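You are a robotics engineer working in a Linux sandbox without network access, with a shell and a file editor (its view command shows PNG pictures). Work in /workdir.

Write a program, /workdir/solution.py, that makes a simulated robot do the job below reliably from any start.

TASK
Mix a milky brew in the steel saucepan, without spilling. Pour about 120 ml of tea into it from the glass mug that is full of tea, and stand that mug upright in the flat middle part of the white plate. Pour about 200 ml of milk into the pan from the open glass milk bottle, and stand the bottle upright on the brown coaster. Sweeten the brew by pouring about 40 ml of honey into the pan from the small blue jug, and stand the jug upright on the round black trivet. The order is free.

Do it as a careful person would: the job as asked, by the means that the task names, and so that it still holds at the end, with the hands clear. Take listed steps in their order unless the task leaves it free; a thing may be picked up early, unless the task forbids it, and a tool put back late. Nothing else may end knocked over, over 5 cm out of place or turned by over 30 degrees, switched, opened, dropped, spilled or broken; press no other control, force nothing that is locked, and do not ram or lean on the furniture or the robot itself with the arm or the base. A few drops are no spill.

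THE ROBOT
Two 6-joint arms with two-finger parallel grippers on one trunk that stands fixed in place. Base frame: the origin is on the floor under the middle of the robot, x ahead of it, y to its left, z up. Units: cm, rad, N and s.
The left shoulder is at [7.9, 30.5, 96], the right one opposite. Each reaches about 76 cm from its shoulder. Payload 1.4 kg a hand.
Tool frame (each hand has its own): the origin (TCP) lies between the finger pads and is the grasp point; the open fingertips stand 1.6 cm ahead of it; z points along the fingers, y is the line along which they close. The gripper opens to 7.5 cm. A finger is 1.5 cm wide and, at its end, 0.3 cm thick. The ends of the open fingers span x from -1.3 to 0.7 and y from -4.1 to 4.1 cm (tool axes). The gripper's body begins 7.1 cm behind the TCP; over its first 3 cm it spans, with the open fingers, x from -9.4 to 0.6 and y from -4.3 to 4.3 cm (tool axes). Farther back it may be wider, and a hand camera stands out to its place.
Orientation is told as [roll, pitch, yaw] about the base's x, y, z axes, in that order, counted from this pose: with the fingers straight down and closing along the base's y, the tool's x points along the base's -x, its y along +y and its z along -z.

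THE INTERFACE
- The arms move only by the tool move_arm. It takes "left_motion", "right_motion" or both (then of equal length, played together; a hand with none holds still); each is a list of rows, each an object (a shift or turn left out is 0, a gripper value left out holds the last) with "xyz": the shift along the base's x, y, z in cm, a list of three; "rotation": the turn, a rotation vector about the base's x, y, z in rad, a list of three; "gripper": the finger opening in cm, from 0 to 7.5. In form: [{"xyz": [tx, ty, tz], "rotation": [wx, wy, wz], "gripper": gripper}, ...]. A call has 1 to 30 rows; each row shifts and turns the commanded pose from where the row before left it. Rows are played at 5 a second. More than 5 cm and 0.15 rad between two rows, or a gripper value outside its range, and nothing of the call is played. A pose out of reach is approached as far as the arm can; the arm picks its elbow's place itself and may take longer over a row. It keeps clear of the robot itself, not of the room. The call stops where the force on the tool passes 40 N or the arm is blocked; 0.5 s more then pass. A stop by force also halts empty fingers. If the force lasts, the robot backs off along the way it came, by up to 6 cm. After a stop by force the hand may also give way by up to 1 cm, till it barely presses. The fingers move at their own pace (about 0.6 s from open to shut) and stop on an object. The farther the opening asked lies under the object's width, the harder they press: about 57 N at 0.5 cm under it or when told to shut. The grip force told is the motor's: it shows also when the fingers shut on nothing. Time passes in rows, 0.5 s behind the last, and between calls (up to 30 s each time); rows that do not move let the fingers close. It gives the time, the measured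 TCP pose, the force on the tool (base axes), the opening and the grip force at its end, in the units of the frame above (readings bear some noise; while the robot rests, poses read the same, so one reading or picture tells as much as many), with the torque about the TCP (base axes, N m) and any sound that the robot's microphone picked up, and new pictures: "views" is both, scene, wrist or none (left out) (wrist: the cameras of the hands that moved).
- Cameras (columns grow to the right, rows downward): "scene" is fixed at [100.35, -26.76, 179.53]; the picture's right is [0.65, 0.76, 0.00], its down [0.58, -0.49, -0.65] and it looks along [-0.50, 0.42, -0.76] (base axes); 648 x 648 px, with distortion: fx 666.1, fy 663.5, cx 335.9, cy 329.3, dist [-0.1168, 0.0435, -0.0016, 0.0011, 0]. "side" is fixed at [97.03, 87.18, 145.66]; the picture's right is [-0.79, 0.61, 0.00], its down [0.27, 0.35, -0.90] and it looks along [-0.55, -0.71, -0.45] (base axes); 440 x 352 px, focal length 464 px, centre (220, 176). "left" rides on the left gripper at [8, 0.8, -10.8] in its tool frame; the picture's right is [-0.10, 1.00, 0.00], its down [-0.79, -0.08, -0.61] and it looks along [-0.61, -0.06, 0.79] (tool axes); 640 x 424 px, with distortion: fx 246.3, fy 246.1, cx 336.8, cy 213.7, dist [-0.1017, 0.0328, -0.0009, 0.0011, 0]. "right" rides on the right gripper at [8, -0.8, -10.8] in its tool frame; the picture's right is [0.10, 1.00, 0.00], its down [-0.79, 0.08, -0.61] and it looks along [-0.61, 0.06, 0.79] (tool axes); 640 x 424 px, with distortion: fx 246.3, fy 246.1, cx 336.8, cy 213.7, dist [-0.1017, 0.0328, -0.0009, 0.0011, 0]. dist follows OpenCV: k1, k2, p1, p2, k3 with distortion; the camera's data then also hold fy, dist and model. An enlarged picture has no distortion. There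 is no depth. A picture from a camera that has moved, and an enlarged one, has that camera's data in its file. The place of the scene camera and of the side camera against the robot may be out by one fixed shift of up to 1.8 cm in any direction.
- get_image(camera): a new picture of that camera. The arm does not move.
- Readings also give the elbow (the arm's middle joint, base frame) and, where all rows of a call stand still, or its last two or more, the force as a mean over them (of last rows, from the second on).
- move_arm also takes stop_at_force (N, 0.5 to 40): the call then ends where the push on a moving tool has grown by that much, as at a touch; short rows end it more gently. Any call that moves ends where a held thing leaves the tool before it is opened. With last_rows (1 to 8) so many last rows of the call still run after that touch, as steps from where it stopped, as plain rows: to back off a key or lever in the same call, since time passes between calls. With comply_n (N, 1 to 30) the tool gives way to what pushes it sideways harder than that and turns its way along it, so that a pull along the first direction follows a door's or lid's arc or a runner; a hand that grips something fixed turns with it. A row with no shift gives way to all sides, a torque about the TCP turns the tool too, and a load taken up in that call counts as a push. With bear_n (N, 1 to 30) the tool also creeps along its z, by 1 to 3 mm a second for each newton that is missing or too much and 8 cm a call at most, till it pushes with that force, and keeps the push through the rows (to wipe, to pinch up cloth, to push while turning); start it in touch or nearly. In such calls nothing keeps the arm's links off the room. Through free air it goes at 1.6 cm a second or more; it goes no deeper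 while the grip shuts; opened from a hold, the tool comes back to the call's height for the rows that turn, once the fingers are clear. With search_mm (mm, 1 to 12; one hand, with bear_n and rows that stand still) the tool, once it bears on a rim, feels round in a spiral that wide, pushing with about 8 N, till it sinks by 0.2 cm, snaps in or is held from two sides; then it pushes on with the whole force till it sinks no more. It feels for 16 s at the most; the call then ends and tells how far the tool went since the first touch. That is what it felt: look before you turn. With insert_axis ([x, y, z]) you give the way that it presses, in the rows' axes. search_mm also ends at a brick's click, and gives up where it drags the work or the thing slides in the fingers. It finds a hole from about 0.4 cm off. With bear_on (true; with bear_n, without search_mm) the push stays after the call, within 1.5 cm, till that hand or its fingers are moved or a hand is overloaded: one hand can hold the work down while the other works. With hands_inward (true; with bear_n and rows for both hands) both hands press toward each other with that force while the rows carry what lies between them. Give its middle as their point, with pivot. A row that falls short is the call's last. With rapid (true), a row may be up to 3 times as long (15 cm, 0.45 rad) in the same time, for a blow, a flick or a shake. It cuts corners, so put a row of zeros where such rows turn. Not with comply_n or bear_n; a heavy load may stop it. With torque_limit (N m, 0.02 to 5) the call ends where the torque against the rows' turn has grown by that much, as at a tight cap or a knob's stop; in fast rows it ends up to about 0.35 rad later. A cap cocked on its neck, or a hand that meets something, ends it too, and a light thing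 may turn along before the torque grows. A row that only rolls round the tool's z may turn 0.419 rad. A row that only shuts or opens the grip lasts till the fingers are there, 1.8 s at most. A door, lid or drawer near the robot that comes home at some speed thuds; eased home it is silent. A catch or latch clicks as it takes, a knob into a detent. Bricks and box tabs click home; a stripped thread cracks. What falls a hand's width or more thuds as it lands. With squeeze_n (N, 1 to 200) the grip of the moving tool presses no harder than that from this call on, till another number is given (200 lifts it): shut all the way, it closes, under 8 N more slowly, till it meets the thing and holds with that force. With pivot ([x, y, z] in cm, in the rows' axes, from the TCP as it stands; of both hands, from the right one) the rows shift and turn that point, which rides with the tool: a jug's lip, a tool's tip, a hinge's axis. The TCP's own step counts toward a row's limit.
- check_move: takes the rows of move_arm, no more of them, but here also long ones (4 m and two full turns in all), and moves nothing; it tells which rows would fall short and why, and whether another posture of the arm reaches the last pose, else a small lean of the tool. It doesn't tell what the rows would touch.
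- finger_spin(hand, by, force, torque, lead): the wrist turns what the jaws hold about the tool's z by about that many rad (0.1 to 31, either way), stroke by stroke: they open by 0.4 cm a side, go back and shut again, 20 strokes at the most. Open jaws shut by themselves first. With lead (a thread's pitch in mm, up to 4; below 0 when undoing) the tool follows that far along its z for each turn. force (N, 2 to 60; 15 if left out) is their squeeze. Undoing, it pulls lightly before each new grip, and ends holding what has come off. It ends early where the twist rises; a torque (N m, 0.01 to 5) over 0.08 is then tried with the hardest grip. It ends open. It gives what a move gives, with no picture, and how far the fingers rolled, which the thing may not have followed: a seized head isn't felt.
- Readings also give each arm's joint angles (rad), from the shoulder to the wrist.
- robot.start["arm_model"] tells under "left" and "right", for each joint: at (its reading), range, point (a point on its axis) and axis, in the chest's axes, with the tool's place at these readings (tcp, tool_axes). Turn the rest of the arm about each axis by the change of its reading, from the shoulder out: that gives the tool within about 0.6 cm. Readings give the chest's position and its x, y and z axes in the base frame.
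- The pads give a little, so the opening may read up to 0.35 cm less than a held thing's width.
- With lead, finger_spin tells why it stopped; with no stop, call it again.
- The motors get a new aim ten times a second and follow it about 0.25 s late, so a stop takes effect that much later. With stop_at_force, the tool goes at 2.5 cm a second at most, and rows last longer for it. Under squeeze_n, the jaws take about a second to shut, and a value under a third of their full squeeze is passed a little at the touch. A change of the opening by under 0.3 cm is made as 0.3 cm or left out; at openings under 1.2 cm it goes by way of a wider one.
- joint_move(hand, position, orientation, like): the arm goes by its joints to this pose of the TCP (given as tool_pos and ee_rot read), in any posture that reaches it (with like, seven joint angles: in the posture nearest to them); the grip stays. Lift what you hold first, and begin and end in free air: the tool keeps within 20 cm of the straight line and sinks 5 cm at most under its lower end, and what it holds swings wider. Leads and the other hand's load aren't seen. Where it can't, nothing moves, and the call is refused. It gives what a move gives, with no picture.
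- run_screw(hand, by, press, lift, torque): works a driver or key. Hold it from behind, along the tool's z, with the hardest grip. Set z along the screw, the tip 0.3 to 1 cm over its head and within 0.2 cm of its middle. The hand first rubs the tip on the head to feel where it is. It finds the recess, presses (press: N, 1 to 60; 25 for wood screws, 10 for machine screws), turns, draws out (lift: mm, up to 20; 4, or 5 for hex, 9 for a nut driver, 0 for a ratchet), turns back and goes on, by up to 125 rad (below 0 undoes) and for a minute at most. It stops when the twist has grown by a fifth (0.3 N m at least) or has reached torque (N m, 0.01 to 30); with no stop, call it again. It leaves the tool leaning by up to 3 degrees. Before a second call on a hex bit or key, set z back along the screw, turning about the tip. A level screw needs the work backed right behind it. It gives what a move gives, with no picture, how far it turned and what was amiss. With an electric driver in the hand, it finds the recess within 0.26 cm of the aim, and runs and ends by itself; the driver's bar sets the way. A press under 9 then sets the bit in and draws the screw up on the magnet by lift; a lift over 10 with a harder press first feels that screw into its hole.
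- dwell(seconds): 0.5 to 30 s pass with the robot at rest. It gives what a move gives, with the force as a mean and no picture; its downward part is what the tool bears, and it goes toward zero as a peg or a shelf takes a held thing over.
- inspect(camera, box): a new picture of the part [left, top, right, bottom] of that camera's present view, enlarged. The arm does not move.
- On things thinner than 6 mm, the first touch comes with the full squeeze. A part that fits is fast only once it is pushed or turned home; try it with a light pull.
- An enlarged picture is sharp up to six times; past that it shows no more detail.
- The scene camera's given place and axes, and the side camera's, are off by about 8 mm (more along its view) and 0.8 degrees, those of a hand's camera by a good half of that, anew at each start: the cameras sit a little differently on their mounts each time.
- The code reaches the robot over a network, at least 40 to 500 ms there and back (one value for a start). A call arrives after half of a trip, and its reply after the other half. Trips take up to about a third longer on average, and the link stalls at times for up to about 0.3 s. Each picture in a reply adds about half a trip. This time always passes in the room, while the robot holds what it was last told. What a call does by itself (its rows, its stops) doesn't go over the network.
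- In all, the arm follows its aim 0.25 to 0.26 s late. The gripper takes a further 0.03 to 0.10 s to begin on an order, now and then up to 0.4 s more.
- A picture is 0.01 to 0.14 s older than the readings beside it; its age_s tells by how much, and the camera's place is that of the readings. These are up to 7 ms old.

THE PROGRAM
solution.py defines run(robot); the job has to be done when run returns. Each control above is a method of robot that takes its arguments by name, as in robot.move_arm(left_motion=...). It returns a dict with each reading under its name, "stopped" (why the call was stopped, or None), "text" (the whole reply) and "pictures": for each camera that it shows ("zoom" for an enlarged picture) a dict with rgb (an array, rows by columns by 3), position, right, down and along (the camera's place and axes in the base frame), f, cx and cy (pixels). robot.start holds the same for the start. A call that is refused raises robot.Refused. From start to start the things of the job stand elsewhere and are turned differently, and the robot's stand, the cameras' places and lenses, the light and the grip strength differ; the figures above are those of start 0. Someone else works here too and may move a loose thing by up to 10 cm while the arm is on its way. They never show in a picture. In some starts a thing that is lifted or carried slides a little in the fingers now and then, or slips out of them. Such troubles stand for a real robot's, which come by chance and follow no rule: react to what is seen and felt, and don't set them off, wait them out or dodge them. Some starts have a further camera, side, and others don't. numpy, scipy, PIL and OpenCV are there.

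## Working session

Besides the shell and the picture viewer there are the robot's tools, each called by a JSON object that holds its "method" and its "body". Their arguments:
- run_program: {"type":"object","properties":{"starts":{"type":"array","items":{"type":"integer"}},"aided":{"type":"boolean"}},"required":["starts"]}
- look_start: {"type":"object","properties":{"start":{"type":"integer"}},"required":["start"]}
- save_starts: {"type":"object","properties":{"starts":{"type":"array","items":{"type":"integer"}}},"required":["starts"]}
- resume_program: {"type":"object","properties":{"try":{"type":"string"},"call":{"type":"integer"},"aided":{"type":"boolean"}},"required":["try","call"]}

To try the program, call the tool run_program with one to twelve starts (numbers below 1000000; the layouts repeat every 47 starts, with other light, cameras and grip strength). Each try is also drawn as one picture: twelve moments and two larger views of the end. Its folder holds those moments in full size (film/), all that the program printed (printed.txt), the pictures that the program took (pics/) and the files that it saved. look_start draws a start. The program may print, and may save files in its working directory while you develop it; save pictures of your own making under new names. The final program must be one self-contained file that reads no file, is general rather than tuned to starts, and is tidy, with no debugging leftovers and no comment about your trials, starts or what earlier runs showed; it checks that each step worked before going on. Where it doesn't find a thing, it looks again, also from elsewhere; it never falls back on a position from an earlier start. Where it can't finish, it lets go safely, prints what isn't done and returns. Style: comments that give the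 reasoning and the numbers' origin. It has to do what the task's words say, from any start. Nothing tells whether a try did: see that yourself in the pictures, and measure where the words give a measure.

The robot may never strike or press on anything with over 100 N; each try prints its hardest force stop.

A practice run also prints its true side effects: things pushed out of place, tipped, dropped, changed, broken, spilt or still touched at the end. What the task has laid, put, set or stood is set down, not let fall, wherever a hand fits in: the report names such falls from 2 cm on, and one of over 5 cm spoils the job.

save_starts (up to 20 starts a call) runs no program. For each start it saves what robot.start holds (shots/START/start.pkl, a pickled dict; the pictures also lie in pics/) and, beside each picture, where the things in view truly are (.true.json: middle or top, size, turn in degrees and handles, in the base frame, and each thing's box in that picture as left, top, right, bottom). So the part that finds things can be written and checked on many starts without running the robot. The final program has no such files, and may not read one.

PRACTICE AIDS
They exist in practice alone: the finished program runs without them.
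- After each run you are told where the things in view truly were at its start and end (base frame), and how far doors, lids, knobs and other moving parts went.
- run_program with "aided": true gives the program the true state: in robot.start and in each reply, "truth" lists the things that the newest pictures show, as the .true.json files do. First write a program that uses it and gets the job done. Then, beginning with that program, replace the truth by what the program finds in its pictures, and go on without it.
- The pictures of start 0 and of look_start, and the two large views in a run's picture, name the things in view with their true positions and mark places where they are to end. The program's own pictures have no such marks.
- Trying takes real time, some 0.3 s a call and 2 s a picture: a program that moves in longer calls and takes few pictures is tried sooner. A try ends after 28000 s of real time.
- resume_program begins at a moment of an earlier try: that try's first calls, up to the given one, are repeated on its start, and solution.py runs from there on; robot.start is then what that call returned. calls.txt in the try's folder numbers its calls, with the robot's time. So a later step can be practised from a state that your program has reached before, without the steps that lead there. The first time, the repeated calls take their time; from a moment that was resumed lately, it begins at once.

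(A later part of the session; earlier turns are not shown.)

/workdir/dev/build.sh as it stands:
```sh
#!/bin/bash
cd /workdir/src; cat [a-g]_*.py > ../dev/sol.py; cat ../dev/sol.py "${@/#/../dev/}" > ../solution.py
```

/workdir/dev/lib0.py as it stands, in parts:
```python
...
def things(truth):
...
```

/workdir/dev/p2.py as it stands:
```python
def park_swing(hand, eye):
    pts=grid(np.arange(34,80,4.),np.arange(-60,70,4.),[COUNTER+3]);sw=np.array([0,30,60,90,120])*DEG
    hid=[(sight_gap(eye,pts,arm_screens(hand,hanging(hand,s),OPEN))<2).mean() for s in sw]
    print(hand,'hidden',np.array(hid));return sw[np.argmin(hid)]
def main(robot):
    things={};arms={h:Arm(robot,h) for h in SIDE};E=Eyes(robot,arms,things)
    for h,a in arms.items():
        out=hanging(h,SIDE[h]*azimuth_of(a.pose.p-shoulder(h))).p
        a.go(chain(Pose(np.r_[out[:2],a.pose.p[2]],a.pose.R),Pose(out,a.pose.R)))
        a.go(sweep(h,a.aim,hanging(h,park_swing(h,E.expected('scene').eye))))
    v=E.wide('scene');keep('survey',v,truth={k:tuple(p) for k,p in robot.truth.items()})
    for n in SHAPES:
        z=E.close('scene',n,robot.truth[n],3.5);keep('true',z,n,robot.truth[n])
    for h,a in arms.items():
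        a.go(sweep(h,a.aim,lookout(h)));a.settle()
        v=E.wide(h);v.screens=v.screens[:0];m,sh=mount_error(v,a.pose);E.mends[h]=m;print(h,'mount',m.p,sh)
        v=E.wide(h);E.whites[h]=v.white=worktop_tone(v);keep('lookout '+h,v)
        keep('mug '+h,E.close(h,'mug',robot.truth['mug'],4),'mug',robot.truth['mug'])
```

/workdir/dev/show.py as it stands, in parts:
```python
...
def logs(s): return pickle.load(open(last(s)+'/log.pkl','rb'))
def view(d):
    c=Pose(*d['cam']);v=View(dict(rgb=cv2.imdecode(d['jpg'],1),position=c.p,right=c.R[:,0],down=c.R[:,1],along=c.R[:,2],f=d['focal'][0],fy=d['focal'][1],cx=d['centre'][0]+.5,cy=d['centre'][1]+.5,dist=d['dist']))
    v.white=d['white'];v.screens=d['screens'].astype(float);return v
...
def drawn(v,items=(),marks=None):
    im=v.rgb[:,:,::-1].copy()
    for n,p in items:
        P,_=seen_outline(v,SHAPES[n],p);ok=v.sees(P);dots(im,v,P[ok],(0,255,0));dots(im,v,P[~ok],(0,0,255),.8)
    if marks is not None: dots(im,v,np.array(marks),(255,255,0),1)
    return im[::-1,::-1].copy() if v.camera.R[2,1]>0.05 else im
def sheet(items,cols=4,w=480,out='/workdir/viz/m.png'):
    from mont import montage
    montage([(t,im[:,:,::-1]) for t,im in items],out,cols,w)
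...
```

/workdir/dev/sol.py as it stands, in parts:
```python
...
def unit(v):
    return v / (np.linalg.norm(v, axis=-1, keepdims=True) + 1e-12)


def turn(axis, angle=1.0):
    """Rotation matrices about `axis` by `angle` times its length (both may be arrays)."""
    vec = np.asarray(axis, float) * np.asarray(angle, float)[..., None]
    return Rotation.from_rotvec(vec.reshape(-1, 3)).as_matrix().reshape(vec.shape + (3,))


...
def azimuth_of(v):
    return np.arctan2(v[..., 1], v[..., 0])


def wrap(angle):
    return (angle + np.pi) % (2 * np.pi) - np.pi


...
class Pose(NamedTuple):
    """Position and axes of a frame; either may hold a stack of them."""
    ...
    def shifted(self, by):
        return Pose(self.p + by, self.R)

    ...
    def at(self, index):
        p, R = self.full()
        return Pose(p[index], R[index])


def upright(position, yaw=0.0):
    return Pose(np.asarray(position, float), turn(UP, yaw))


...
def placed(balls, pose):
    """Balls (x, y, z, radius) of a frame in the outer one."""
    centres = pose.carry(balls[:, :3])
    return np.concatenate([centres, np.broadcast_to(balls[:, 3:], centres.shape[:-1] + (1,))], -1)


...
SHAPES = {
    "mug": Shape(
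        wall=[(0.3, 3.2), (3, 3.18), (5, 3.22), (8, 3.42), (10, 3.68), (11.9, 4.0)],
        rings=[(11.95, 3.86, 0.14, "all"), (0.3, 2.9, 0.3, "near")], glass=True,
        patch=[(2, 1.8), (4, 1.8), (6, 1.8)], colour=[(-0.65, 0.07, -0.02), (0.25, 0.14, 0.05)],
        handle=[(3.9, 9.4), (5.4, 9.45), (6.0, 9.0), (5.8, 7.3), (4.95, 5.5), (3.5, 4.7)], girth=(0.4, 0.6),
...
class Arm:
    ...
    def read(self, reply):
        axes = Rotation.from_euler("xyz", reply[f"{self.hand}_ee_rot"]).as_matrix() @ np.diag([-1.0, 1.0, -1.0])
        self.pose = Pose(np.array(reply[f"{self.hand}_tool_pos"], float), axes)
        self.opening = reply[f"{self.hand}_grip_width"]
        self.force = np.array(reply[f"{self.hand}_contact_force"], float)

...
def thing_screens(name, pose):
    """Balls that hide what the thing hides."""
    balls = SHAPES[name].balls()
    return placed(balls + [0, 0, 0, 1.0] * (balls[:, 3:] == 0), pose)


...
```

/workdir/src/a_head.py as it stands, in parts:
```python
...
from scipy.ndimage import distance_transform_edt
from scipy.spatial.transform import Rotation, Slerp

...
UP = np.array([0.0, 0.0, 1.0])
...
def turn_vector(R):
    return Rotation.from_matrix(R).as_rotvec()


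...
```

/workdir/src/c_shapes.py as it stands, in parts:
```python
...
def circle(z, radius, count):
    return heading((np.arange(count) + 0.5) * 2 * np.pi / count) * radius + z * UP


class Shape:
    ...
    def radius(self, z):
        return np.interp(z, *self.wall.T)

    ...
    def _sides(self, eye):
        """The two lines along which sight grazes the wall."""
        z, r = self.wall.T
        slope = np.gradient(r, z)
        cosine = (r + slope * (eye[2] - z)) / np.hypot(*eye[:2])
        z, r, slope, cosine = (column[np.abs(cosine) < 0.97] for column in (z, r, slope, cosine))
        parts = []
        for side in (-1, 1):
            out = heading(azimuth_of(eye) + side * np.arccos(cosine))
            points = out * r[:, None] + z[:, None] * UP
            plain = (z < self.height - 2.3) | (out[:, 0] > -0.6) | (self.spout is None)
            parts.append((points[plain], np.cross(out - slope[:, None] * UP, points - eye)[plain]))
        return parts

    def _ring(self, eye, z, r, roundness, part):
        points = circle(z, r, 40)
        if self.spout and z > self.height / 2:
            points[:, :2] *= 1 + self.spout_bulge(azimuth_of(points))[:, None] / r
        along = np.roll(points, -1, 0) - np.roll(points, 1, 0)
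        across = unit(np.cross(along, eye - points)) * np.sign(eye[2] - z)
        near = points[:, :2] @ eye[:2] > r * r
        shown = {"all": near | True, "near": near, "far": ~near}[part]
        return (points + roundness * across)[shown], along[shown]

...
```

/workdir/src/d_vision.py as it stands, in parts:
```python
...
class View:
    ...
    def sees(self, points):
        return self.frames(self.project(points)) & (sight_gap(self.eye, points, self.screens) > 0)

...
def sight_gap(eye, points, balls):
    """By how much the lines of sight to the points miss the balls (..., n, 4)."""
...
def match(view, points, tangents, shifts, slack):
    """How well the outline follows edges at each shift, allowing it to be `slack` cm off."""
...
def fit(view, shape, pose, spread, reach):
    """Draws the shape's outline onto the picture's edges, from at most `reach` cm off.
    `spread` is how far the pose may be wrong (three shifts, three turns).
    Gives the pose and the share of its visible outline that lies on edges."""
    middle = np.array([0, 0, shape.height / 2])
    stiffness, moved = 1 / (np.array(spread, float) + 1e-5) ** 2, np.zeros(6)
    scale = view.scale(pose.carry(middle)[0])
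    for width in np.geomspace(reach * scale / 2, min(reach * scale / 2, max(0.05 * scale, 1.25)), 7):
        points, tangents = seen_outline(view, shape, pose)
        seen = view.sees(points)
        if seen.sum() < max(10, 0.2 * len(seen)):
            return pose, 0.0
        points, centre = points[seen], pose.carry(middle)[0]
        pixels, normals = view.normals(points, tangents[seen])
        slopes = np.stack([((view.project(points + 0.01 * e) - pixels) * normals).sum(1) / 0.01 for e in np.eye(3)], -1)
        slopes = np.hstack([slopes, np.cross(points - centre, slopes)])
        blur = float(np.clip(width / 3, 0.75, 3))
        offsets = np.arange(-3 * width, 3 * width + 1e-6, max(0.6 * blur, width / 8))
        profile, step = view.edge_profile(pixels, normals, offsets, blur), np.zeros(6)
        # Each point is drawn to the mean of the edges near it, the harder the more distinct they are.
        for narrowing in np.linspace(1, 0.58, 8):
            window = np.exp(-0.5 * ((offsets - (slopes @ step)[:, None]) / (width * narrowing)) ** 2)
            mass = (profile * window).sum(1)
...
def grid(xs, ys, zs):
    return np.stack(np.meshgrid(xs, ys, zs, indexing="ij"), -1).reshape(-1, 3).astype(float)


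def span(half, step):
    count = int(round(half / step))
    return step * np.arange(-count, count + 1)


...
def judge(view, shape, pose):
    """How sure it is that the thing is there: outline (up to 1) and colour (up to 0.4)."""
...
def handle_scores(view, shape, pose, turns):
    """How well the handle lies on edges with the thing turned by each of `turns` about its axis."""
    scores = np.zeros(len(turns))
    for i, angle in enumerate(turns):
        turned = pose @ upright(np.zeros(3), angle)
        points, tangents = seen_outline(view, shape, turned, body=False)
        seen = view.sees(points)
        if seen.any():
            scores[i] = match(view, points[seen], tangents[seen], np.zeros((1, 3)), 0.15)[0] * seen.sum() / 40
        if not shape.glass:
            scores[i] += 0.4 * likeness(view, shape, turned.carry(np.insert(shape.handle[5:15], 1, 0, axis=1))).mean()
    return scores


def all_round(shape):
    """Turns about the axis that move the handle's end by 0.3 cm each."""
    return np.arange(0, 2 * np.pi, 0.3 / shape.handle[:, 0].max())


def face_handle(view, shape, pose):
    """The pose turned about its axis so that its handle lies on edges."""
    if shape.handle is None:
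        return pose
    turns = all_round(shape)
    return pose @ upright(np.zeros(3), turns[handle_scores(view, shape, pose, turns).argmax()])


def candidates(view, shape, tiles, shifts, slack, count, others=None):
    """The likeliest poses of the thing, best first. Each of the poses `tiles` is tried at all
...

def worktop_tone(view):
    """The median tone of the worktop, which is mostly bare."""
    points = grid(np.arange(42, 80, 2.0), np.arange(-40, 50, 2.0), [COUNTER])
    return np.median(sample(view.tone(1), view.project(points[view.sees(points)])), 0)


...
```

View /workdir/viz/m.png

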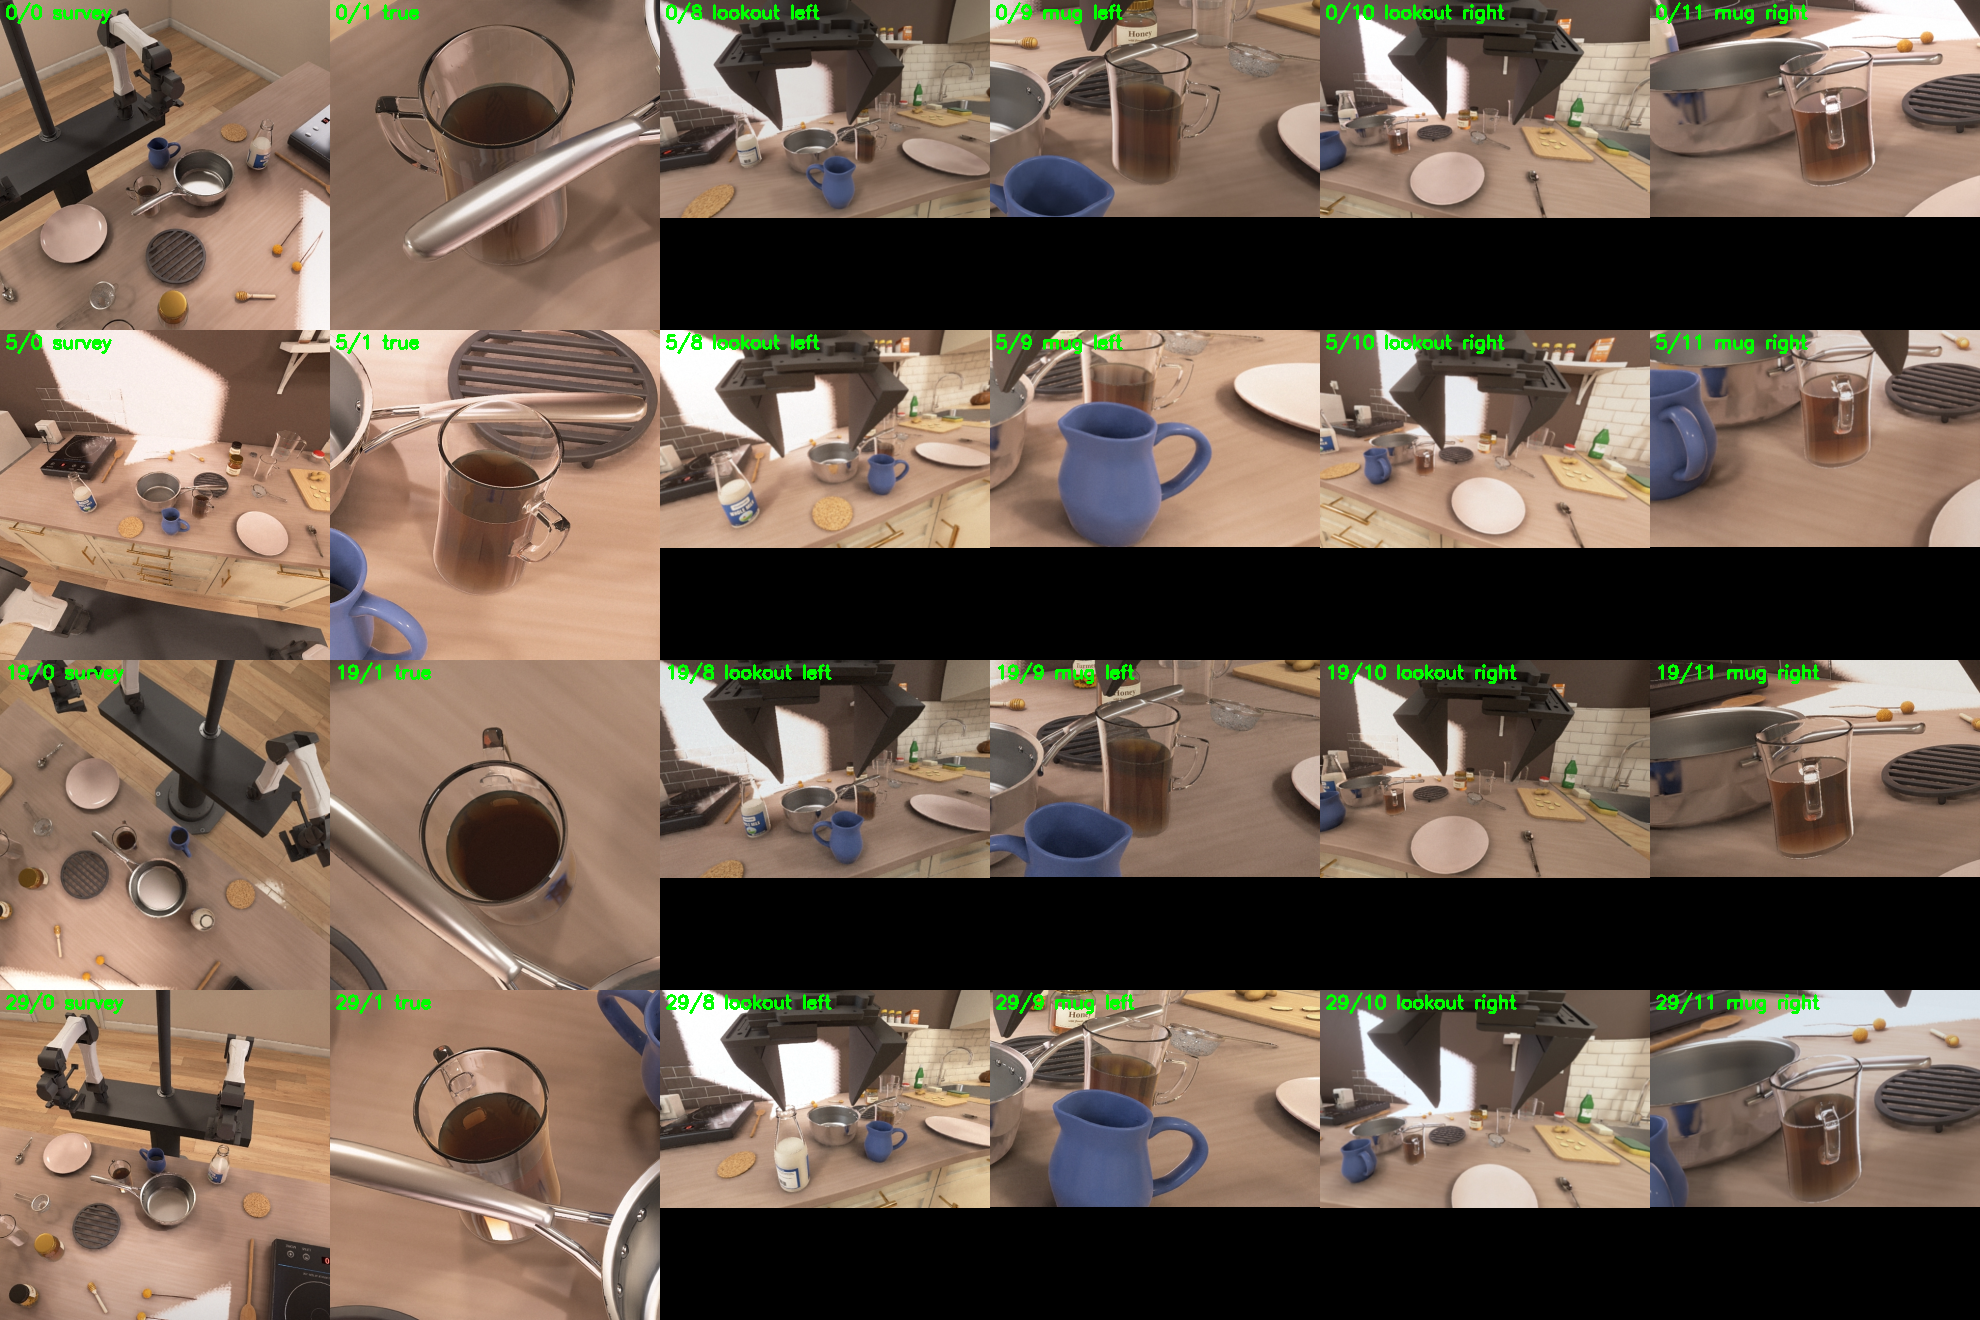

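```bash
cd /workdir; python3 - <<'E'
s=open('src/d_vision.py').read()
a=s.index('def worktop_tone')
s=s[:a]+'''def locate(view, shape, guess, across, tilt=0.07, others=None, roam=0.0, turned=False):
    """Finds the thing near a guess that is up to `across` cm and about `tilt` rad off. It may also
    have been moved `roam` cm over the worktop, or `turned`. Gives its pose and judge's verdict."""
    sight = middle_of(shape, guess) - view.eye
    distance, along = np.linalg.norm(sight), unit(sight)
    side = unit(np.cross(along, view.camera.R[:, 1]))
    across = max(across, 3.0 * (roam > 0))
    step = max(0.15, across / 10)
    shifts = grid(span(across, step), span(across, step), span(min(across, 0.1 * distance), 0.05 * distance))
    shifts = shifts @ np.array([side, np.cross(along, side), along])
    tiles = [guess.shifted(by) for by in grid(span(roam, 5), span(roam, 5), [0]) if np.hypot(*by[:2]) < roam + 3]
    best = guess, 0.0
    for pose in candidates(view, shape, tiles, shifts, 0.8 * step, 3 + 2 * (roam > 0), others):
        pose = face_handle(view, shape, pose) if turned else pose
        pose, _ = fit(view, shape, pose, [min(across, 1.0)] * 3 + [tilt, tilt, 0.15], 0.15 + 1.2 * step + 3 * tilt)
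        best = max(best, (pose, judge(view, shape, pose)), key=lambda pair: pair[1])
    return best


def middle_of(shape, pose):
    return pose.p + pose.R[..., 2] * shape.height / 2


def stood(view, shape, pose, height):
    """The seen pose made upright and slid along the line of sight to the height it stands at."""
    sight = middle_of(shape, pose) - view.eye
    middle = view.eye + sight * (height + shape.height / 2 - view.eye[2]) / sight[2]
    return upright(np.r_[middle[:2], height], azimuth_of(pose.R[:, 0]))


'''+s[a:]
open('src/d_vision.py','w').write(s)
E
cat > dev/t8.py <<'E'
from show import *
import time
items=[]
for s in [0,5,19,29,4]:
    L,V=logs(s);T={k:Pose(*p) for k,p in V[0]['truth'].items()};M={};o=''
    for d in V[1:8]:
        v=view(d);n=d['name'];S=SHAPES[n];t0=time.time();p,sc=locate(v,S,T[n],4,.012,turned=True);M[n]=stood(v,S,p,90)
        o+=f" | {n} {sc:.2f} dz {p.p[2]-90:.1f} {(M[n].p-T[n].p)[:2].round(1)}"+(f" {np.degrees(wrap(azimuth_of(p.R[:,0])-azimuth_of(T[n].R[:,0]))):.0f}" if S.handle is not None else '')
        if s in (0,5): items.append((f'{n} {sc:.2f}',drawn(v,[(n,p)])))
    print(s,o)
    for d in V[8],V[10]:
        v=view(d);F={}
        for n in SHAPES:
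            v.screens=np.vstack([view(d).screens]+[thing_screens(k,M[k]) for k in M if k!=n and not SHAPES[k].flat])
            p,sc=locate(v,SHAPES[n],M[n],5,.05);F[n]=p,sc
        A=np.array([middle_of(SHAPES[n],F[n][0])-v.eye for n in F if F[n][1]>.6]);B=np.array([middle_of(SHAPES[n],M[n])-v.eye for n in F if F[n][1]>.6])
        from scipy.optimize import least_squares
        r=least_squares(lambda x:np.r_[(A@turn(x[:3]).T-B-x[3:]).ravel(),x[:3]*5,x[5]*1.],np.zeros(6),loss='cauchy',f_scale=.5)
        print('   ',d['tag'],np.array([F[n][1] for n in F]),'rot',np.degrees(r.x[:3]).round(1),'shift',r.x[3:],'true',-np.mean([M[n].p-T[n].p for n in M],0),'res',np.linalg.norm(r.fun[:-4].reshape(-1,3),axis=1).round(1))
sheet(items,5,390)
E
dev/build.sh spy.py p2.py; cd dev; time python3 t8.py
```

```text
0  | mug 0.60 dz 0.1 [-1.8  0.2] -2 | bottle 0.91 dz -0.2 [-2.3  0.5] | jug 0.93 dz 0.4 [-2.1  0.3] 2 | pan 0.78 dz -0.1 [-2.2  0.4] -2 | plate 1.17 dz 0.1 [-1.7  0.1] | coaster 0.93 dz 0.8 [-2.3  0.3] | trivet 1.08 dz -0.2 [-1.9  0.4]
    lookout left [0.97 0.8  1.02 0.77 1.24 0.91 1.1 ] rot [ 1.  -2.4  2.5] shift [3.26 1.01 0.06] true [ 2.05 -0.29 -0.  ] res [0.5 2.3 0.4 1.6 0.4 0.3 5.4]
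    lookout right [0.94 0.76 1.13 0.84 1.29 0.   1.22] rot [-1.  -2.6 -1.6] shift [ 3.74 -1.93 -0.  ] true [ 2.05 -0.29 -0.  ] res [1.9 4.7 0.9 4.1 0.5 1.3]
5  | mug 0.85 dz -1.8 [ 0.3 -0.4] -72 | bottle 0.93 dz -0.7 [ 1.1 -0.7] | jug 0.81 dz -0.5 [ 0.3 -0.3] -0 | pan 0.82 dz -2.6 [ 0.1 -0.8] 10 | plate 1.13 dz -0.5 [-0.4 -0. ] | coaster 0.74 dz -0.5 [ 0.7 -0.4] | trivet 0.87 dz -0.1 [ 0.  -0.7]
    lookout left [0.52 0.9  1.04 0.84 0.52 0.71 0.4 ] rot [ 4.   2.  -3.7] shift [ 0.07 -1.18  0.05] true [-0.31  0.47 -0.  ] res [0.8 0.7 0.4 1.7]
    lookout right [0.81 0.9  1.03 0.65 1.03 0.91 1.16] rot [-2.5  2.   1.3] shift [0.34 0.26 0.12] true [-0.31  0.47 -0.  ] res [2.6 0.3 0.7 5.9 0.6 3.3 0.5]
19  | mug 0.71 dz -5.6 [ 0.3 -0. ] 102 | bottle 1.02 dz 0.3 [-0.3  0.3] | jug 0.72 dz -0.1 [-0. -0.] 1 | pan 0.93 dz -5.3 [ 0. -0.] 0 | plate 1.11 dz 0.1 [ 0.5 -0.2] | coaster 0.92 dz 0.2 [-0.4  0.2] | trivet 1.12 dz 0.6 [0.4 0.2]
    lookout left [0.88 0.74 1.   0.87 1.22 0.85 0.  ] rot [ 2.  -3.   1.5] shift [ 2.02  1.15 -0.02] true [-0.08 -0.07 -0.  ] res [1.2 0.7 0.6 0.7 0.2 0.5]
    lookout right [0.9  0.77 1.02 0.75 1.28 0.   1.21] rot [ 0.3 -2.7 -1.7] shift [ 0.23 -0.09  0.01] true [-0.08 -0.07 -0.  ] res [2.8 0.2 0.2 3.5 0.1 0. ]
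29  | mug 0.63 dz -1.0 [-0.5 -1. ] 80 | bottle 1.07 dz -1.2 [-0.8 -1.4] | jug 0.89 dz -0.5 [-0.7 -1.3] -0 | pan 0.88 dz -5.2 [-0.8 -1.9] 0 | plate 1.18 dz -1.0 [-0.3 -0.7] | coaster 0.91 dz -0.4 [-1.  -1.4] | trivet 1.02 dz -0.8 [-0.7 -0.8]
    lookout left [0.72 0.91 1.05 0.87 1.21 0.96 0.8 ] rot [-0.6  2.3 -1.2] shift [ 0.9   0.24 -0.02] true [ 0.68  1.22 -0.  ] res [4.9 0.7 0.4 0.4 1.7 0.5 4. ]
    lookout right [0.82 0.26 0.99 0.83 1.11 0.29 1.16] rot [ 4.2 -3.4  1.9] shift [0.76 5.15 0.13] true [ 0.68  1.22 -0.  ] res [0.5 0.7 2.9 2.7 0.7]
4  | mug 0.89 dz -1.3 [ 0.1 -3.9] 3 | bottle 0.99 dz -0.6 [ 0.1 -2.9] | jug 0.88 dz -0.9 [ 0.1 -3.4] 0 | pan 0.82 dz -2.0 [ 0.1 -2.9] -0 | plate 0.97 dz -0.9 [-0.1 -4.2] | coaster 0.90 dz 0.4 [ 0.1 -3.1] | trivet 0.91 dz -1.0 [ 0.2 -3.8]
    lookout left [0.97 0.94 1.02 0.84 1.25 0.9  0.84] rot [ 0.5  0.7 -2.4] shift [ 0.35  3.62 -0.16] true [-0.09  3.45 -0.  ] res [0.6 1.7 0.5 0.5 1.1 2.7 7. ]
    lookout right [0.89 0.75 1.03 0.7  1.29 0.   1.15] rot [-0.8  1.6  1.3] shift [ 0.27  4.8  -0.07] true [-0.09  3.45 -0.  ] res [2.9 0.7 0.5 7.9 0.3 2.5]
real	0m17.169s
user	0m17.037s
sys	0m0.336s
```

View /workdir/viz/m.png

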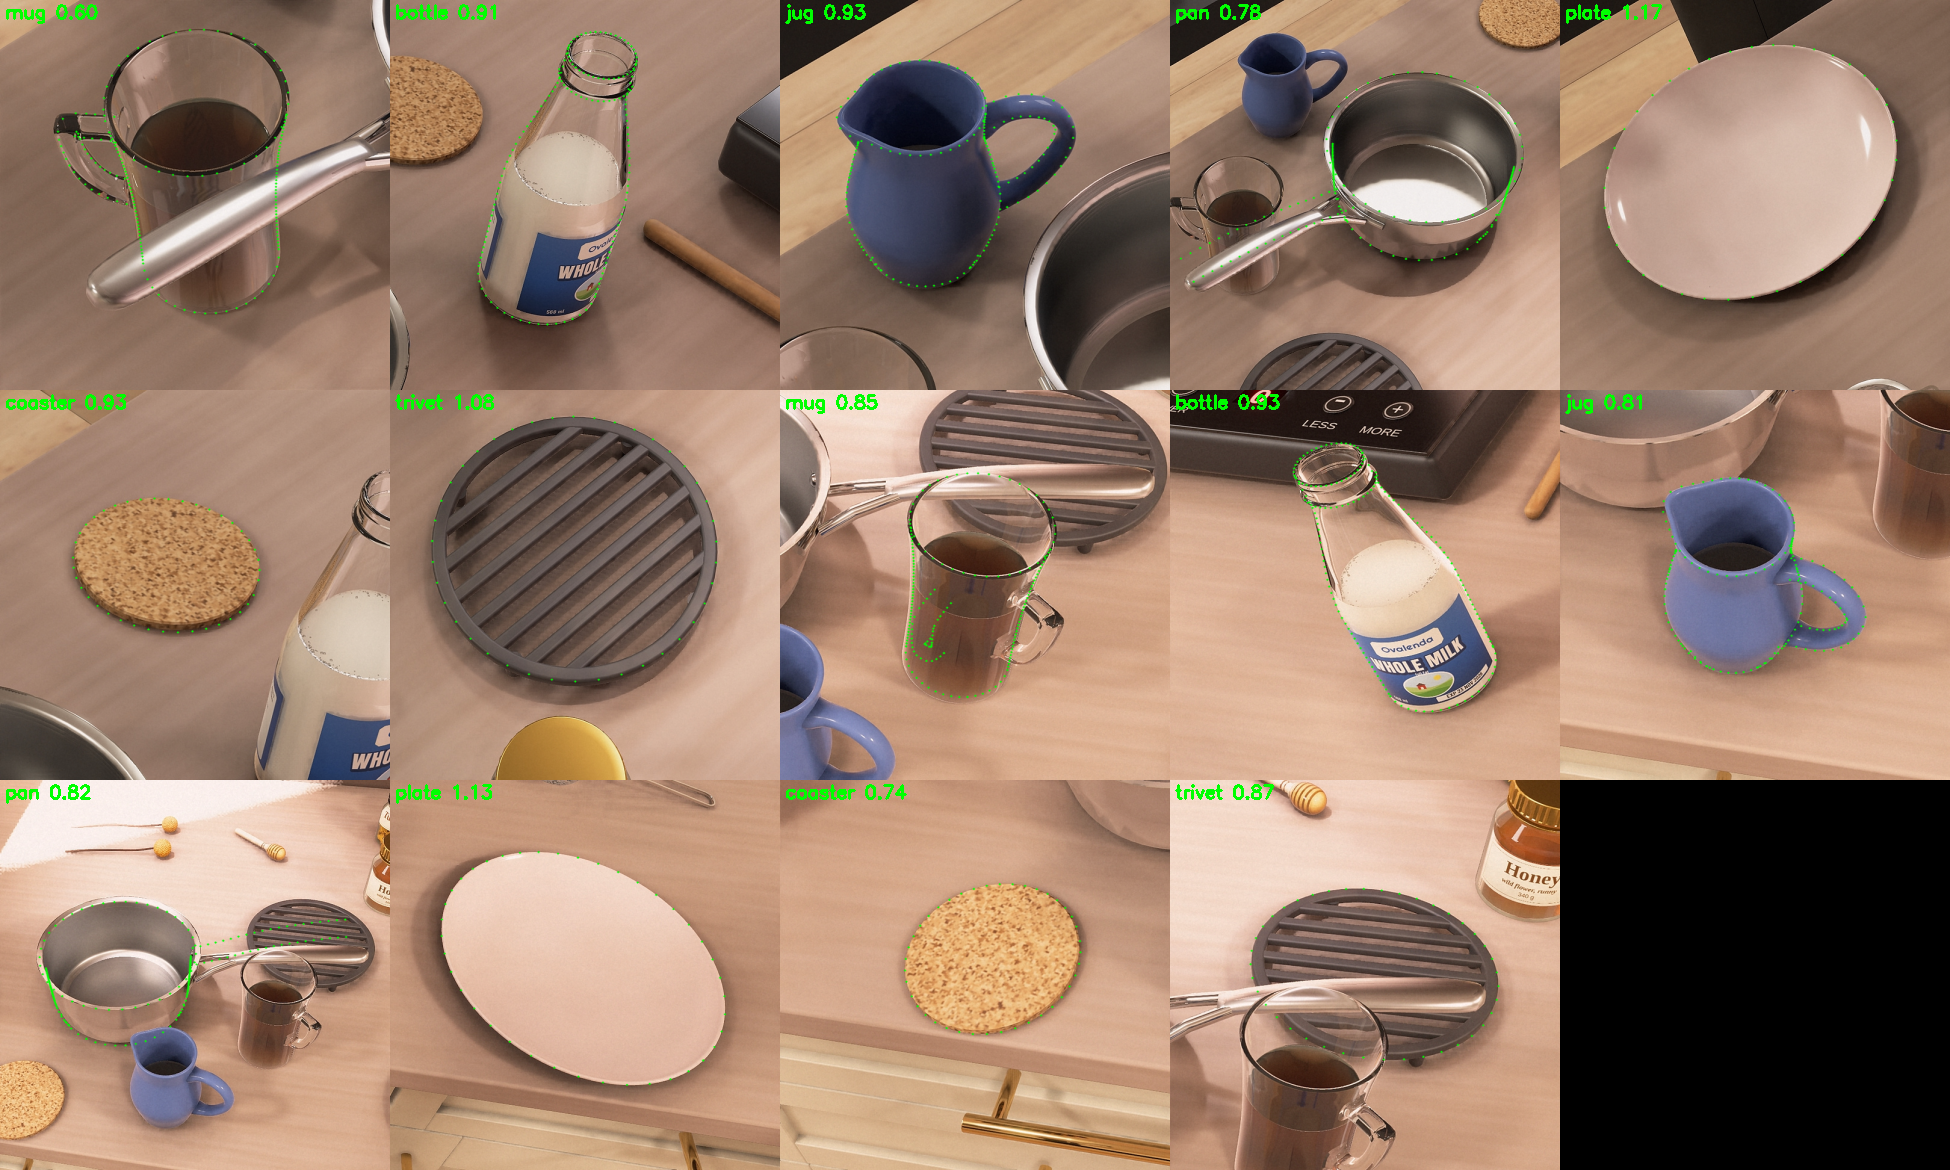

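```bash
cd /workdir; python3 - <<'E'
s=open('src/c_shapes.py').read()
s=s.replace('''        z, r = self.wall.T
        slope = np.gradient(r, z)
        cosine''','''        # As many points as keep them about as far apart in the picture as those of the rings.
        length = np.ptp(self.wall[:, 0]) * np.hypot(*eye[:2]) / np.linalg.norm(eye - self.height / 2 * UP)
        z = np.linspace(*self.wall[[0, -1], 0], int(9 * length / self.width) + 2)
        r, slope = self.radius(z), (self.radius(z + 0.1) - self.radius(z - 0.1)) / 0.2
        cosine''')
s=s.replace("points = circle(z, r, 40)","points = circle(z, r, int(56 * r / self.width))")
open('src/c_shapes.py','w').write(s)
s=open('src/d_vision.py').read()
s=s.replace('''        seen = view.sees(points)
        if seen.any():
            scores[i] = match(view, points[seen], tangents[seen], np.zeros((1, 3)), 0.15)[0] * seen.sum() / 40
''','''        seen = view.sees(points)
        if shape.glass:  # before the glass itself, its streaks would pass for a handle
            seen &= sight_gap(view.eye, view.eye + 2 * (points - view.eye), placed(core, pose)) > 0.1
        if seen.any():
            scores[i] = match(view, points[seen], tangents[seen], np.zeros((1, 3)), 0.15)[0] * seen.sum() / 40
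''').replace('''    scores = np.zeros(len(turns))
    for i, angle''','''    scores = np.zeros(len(turns))
    core = np.array([(0, 0, z, shape.radius(z)) for z in np.arange(2, shape.height - 1)])
    for i, angle''')
a=s.index('def worktop_tone')
s=s[:a]+'''def resect(view, seen, things):
    """Where a hand's camera truly is among the things, from the directions in which it saw them.
    Gives the turn that mends its axes, and the shift from its given place to that among the things."""
    bearings = unit(np.array([middle_of(SHAPES[name], pose) - view.eye for name, pose in seen.items()]))
    places = np.array([middle_of(SHAPES[name], things[name]) - view.eye for name in seen])

    def misfit(x):  # in units of what each may be off: bearings 0.4 deg, the hand 4 deg, the map 3 cm, height 0.5 cm
        off = (bearings @ turn(x[:3]).T - unit(places - x[3:])) / 0.007
        return np.r_[off.ravel(), x[:3] / 0.07, x[3:] / [3.0, 3.0, 0.5]]

    x = least_squares(misfit, np.zeros(6), loss="cauchy", f_scale=1.5, x_scale=[0.02] * 3 + [1] * 3).x
    return turn(x[:3]), x[3:]


'''+s[a:]
open('src/d_vision.py','w').write(s)
E
sed -i 's/^from scipy.spatial.transform/from scipy.optimize import least_squares\nfrom scipy.spatial.transform/' src/a_head.py
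cat > dev/t8.py <<'E'
from show import *
import time
items=[]
for s in [0,5,19,29,4]:
    L,V=logs(s);T={k:Pose(*p) for k,p in V[0]['truth'].items()};M={};o='';H={}
    for d in V[1:8]:
        v=view(d);n=d['name'];S=SHAPES[n];t0=time.time();p,sc=locate(v,S,T[n],4,.012);M[n]=stood(v,S,p,90)
        o+=f" | {n} {sc:.2f} dz {p.p[2]-90:.1f}"
        if S.handle is not None: H[n]=[handle_scores(v,S,upright(p.p,azimuth_of(T[n].R[:,0])),all_round(S))]
        if n=='pan': items.append((f'{n} {sc:.2f}',drawn(v,[(n,p)])))
    print(s,o)
    for d,dz in (V[8],V[9]),(V[10],V[11]):
        v=view(d);F={}
        for n in SHAPES:
            v.screens=np.vstack([view(d).screens]+[thing_screens(k,M[k]) for k in M if k!=n and not SHAPES[k].flat])
            p,sc=locate(v,SHAPES[n],M[n],6,.05);F[n]=p,sc
        G={n:F[n][0] for n in F if F[n][1]>.7};R,sh=resect(v,G,M)
        res=[np.degrees(np.linalg.norm(R@unit(middle_of(SHAPES[n],G[n])-v.eye)-unit(middle_of(SHAPES[n],M[n])-v.eye-sh))) for n in G]
        print('   ',d['tag'],np.array([F[n][1] for n in F]),'rot',np.degrees(turn_vector(R)).round(1),'shift',sh,'true',np.mean([M[n].p-T[n].p for n in M],0),'res',np.round(res,1))
        if s in(0,5):items.append((d['tag'],drawn(v,[(n,F[n][0]) for n in F])))
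        for n in H:
            w=view(dz) if n=='mug' else view(d);w.camera=Pose(w.eye+sh,R@w.camera.R);w.eye=w.camera.p;S=SHAPES[n]
            w.screens=np.vstack([thing_screens(k,M[k]) for k in M if k!=n and not SHAPES[k].flat])
            p,sc=locate(w,S,M[n],1.,.015);H[n].append(handle_scores(w,S,upright(p.p,azimuth_of(T[n].R[:,0])),all_round(S))*(sc>.6))
    for n in H:
        a=np.degrees(wrap(all_round(SHAPES[n])));t=sum(H[n]);far=np.abs(a)>(25 if n!='pan' else 6)
        print('      ',n,[(int(a[h.argmax()]),round(float(h.max()),2)) for h in H[n]],'sum',round(a[t.argmax()],1),round(t.max(),2),round(t[far].max(),2))
sheet(items,3,640)
E
dev/build.sh spy.py p2.py; cd dev; time python3 t8.py
```

```text
0  | mug 0.70 dz 0.2 | bottle 0.91 dz -0.1 | jug 0.95 dz 0.5 | pan 0.96 dz -4.1 | plate 1.18 dz 0.1 | coaster 0.94 dz 0.7 | trivet 1.09 dz -0.2
    lookout left [0.91 0.84 1.03 0.96 1.24 0.9  1.04] rot [ 0.1 -1.9  1.8] shift [-2.62 -0.03 -0.12] true [-2.01  0.24  0.  ] res [0.3 0.5 0.2 0.3 0.2 0.2 0.5]
    lookout right [0.92 0.76 1.12 0.92 1.3  0.   1.22] rot [ 1.1 -0.6 -0.2] shift [-1.91  0.2  -0.06] true [-2.01  0.24  0.  ] res [0.5 0.1 0.2 0.3 0.1 0.3]
       mug [(-1, 0.36), (8, 0.39), (-82, 0.15)] sum -1.8 0.63 0.28
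       jug [(2, 1.12), (-2, 1.05), (-153, 0.69)] sum 0.0 2.42 0.64
       pan [(-3, 0.74), (3, 0.58), (3, 0.6)] sum -0.3 1.74 1.26
5  | mug 0.90 dz -1.8 | bottle 0.93 dz -0.7 | jug 0.84 dz -0.8 | pan 0.98 dz -3.2 | plate 1.13 dz -0.6 | coaster 0.75 dz -0.5 | trivet 0.90 dz -0.1
    lookout left [0.42 0.92 1.04 0.83 1.02 0.7  0.  ] rot [ 4.5  2.4 -3.3] shift [ 1.12  0.38 -0.33] true [ 0.34 -0.49  0.  ] res [0.1 0.3 0.2 0.  0.1]
    lookout right [0.82 0.91 1.02 0.82 1.03 0.9  1.19] rot [-2.5  2.3  1. ] shift [-0.26  0.24 -0.25] true [ 0.34 -0.49  0.  ] res [0.7 0.  0.  0.1 0.1 0.1 0.2]
       mug [(0, 0.36), (5, 0.3), (17, 0.11)] sum 0.0 0.61 0.14
       jug [(0, 0.98), (0, 1.1), (-2, 0.82)] sum -0.1 2.86 0.72
       pan [(8, 0.82), (0, 0.7), (-156, 0.66)] sum -0.9 1.85 1.61
19  | mug 0.72 dz -5.6 | bottle 1.02 dz 0.1 | jug 0.72 dz -0.2 | pan 0.99 dz -5.3 | plate 1.12 dz 0.1 | coaster 0.90 dz 0.2 | trivet 1.13 dz 0.7
    lookout left [0.91 0.77 1.03 0.99 1.21 0.87 0.  ] rot [ 1.4 -1.6  0.6] shift [-0.61 -0.28  0.12] true [0.08 0.08 0.  ] res [0.4 0.2 0.1 0.4 0.2 0.3]
    lookout right [0.89 0.83 1.02 0.87 1.28 0.   1.23] rot [ 0.5 -2.3 -1.8] shift [ 0.03  0.09 -0.04] true [0.08 0.08 0.  ] res [0.5 0.2 0.1 0.3 0.  0.2]
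       mug [(103, -0.02), (11, 0.37), (-79, 0.17)] sum 0.0 0.23 0.12
       jug [(0, 0.87), (0, 1.02), (-163, 0.69)] sum -0.1 1.99 0.68
       pan [(0, 0.73), (3, 0.58), (3, 0.59)] sum 0.6 1.67 1.32
29  | mug 0.75 dz -0.8 | bottle 1.09 dz -1.0 | jug 0.91 dz -0.3 | pan 0.93 dz -4.4 | plate 1.20 dz -1.0 | coaster 0.87 dz -0.5 | trivet 1.03 dz -0.8
    lookout left [0.64 0.95 1.06 0.94 1.22 0.94 0.85] rot [-0.2  1.5  0.8] shift [-1.07 -1.75 -0.39] true [-0.61 -1.13  0.  ] res [0.1 0.2 0.3 0.2 0.1 0.2]
    lookout right [0.8  0.29 0.98 0.9  1.11 0.3  1.19] rot [ 1.2 -3.3 -1.9] shift [-0.58  0.48 -0.09] true [-0.61 -1.13  0.  ] res [0.4 0.2 0.3 0.1 0.2]
       mug [(77, 0.26), (2, 0.37), (17, 0.09)] sum 0.0 0.37 0.13
       jug [(0, 0.95), (0, 1.14), (0, 0.82)] sum 0.0 2.91 0.63
       pan [(0, 0.73), (0, 0.66), (2, 0.55)] sum -0.3 1.86 1.34
4  | mug 0.93 dz 0.6 | bottle 1.01 dz -0.5 | jug 0.86 dz -1.0 | pan 0.90 dz -2.3 | plate 0.99 dz -0.8 | coaster 0.91 dz 0.3 | trivet 0.81 dz 1.5
    lookout left [0.96 0.97 1.05 0.86 1.25 0.9  0.  ] rot [ 0.2  0.3 -4.1] shift [-0.3  -2.35  0.16] true [ 0.04 -3.34  0.  ] res [0.3 0.1 0.4 0.3 0.2 0.1]
    lookout right [0.84 0.78 1.01 0.79 1.29 0.   1.14] rot [-0.9  1.   1.3] shift [-0.41 -4.46 -0.07] true [ 0.04 -3.34  0.  ] res [0.2 0.3 0.2 0.5 0.3 0.4]
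       mug [(2, 0.2), (-1, 0.44), (-102, 0.15)] sum 2.9 0.62 0.23
       jug [(0, 0.76), (-2, 1.12), (153, 0.7)] sum -0.1 2.07 0.87
       pan [(0, 0.75), (3, 0.53), (6, 0.54)] sum 0.0 1.64 1.38
real	0m20.029s
user	0m19.508s
sys	0m0.715s
```

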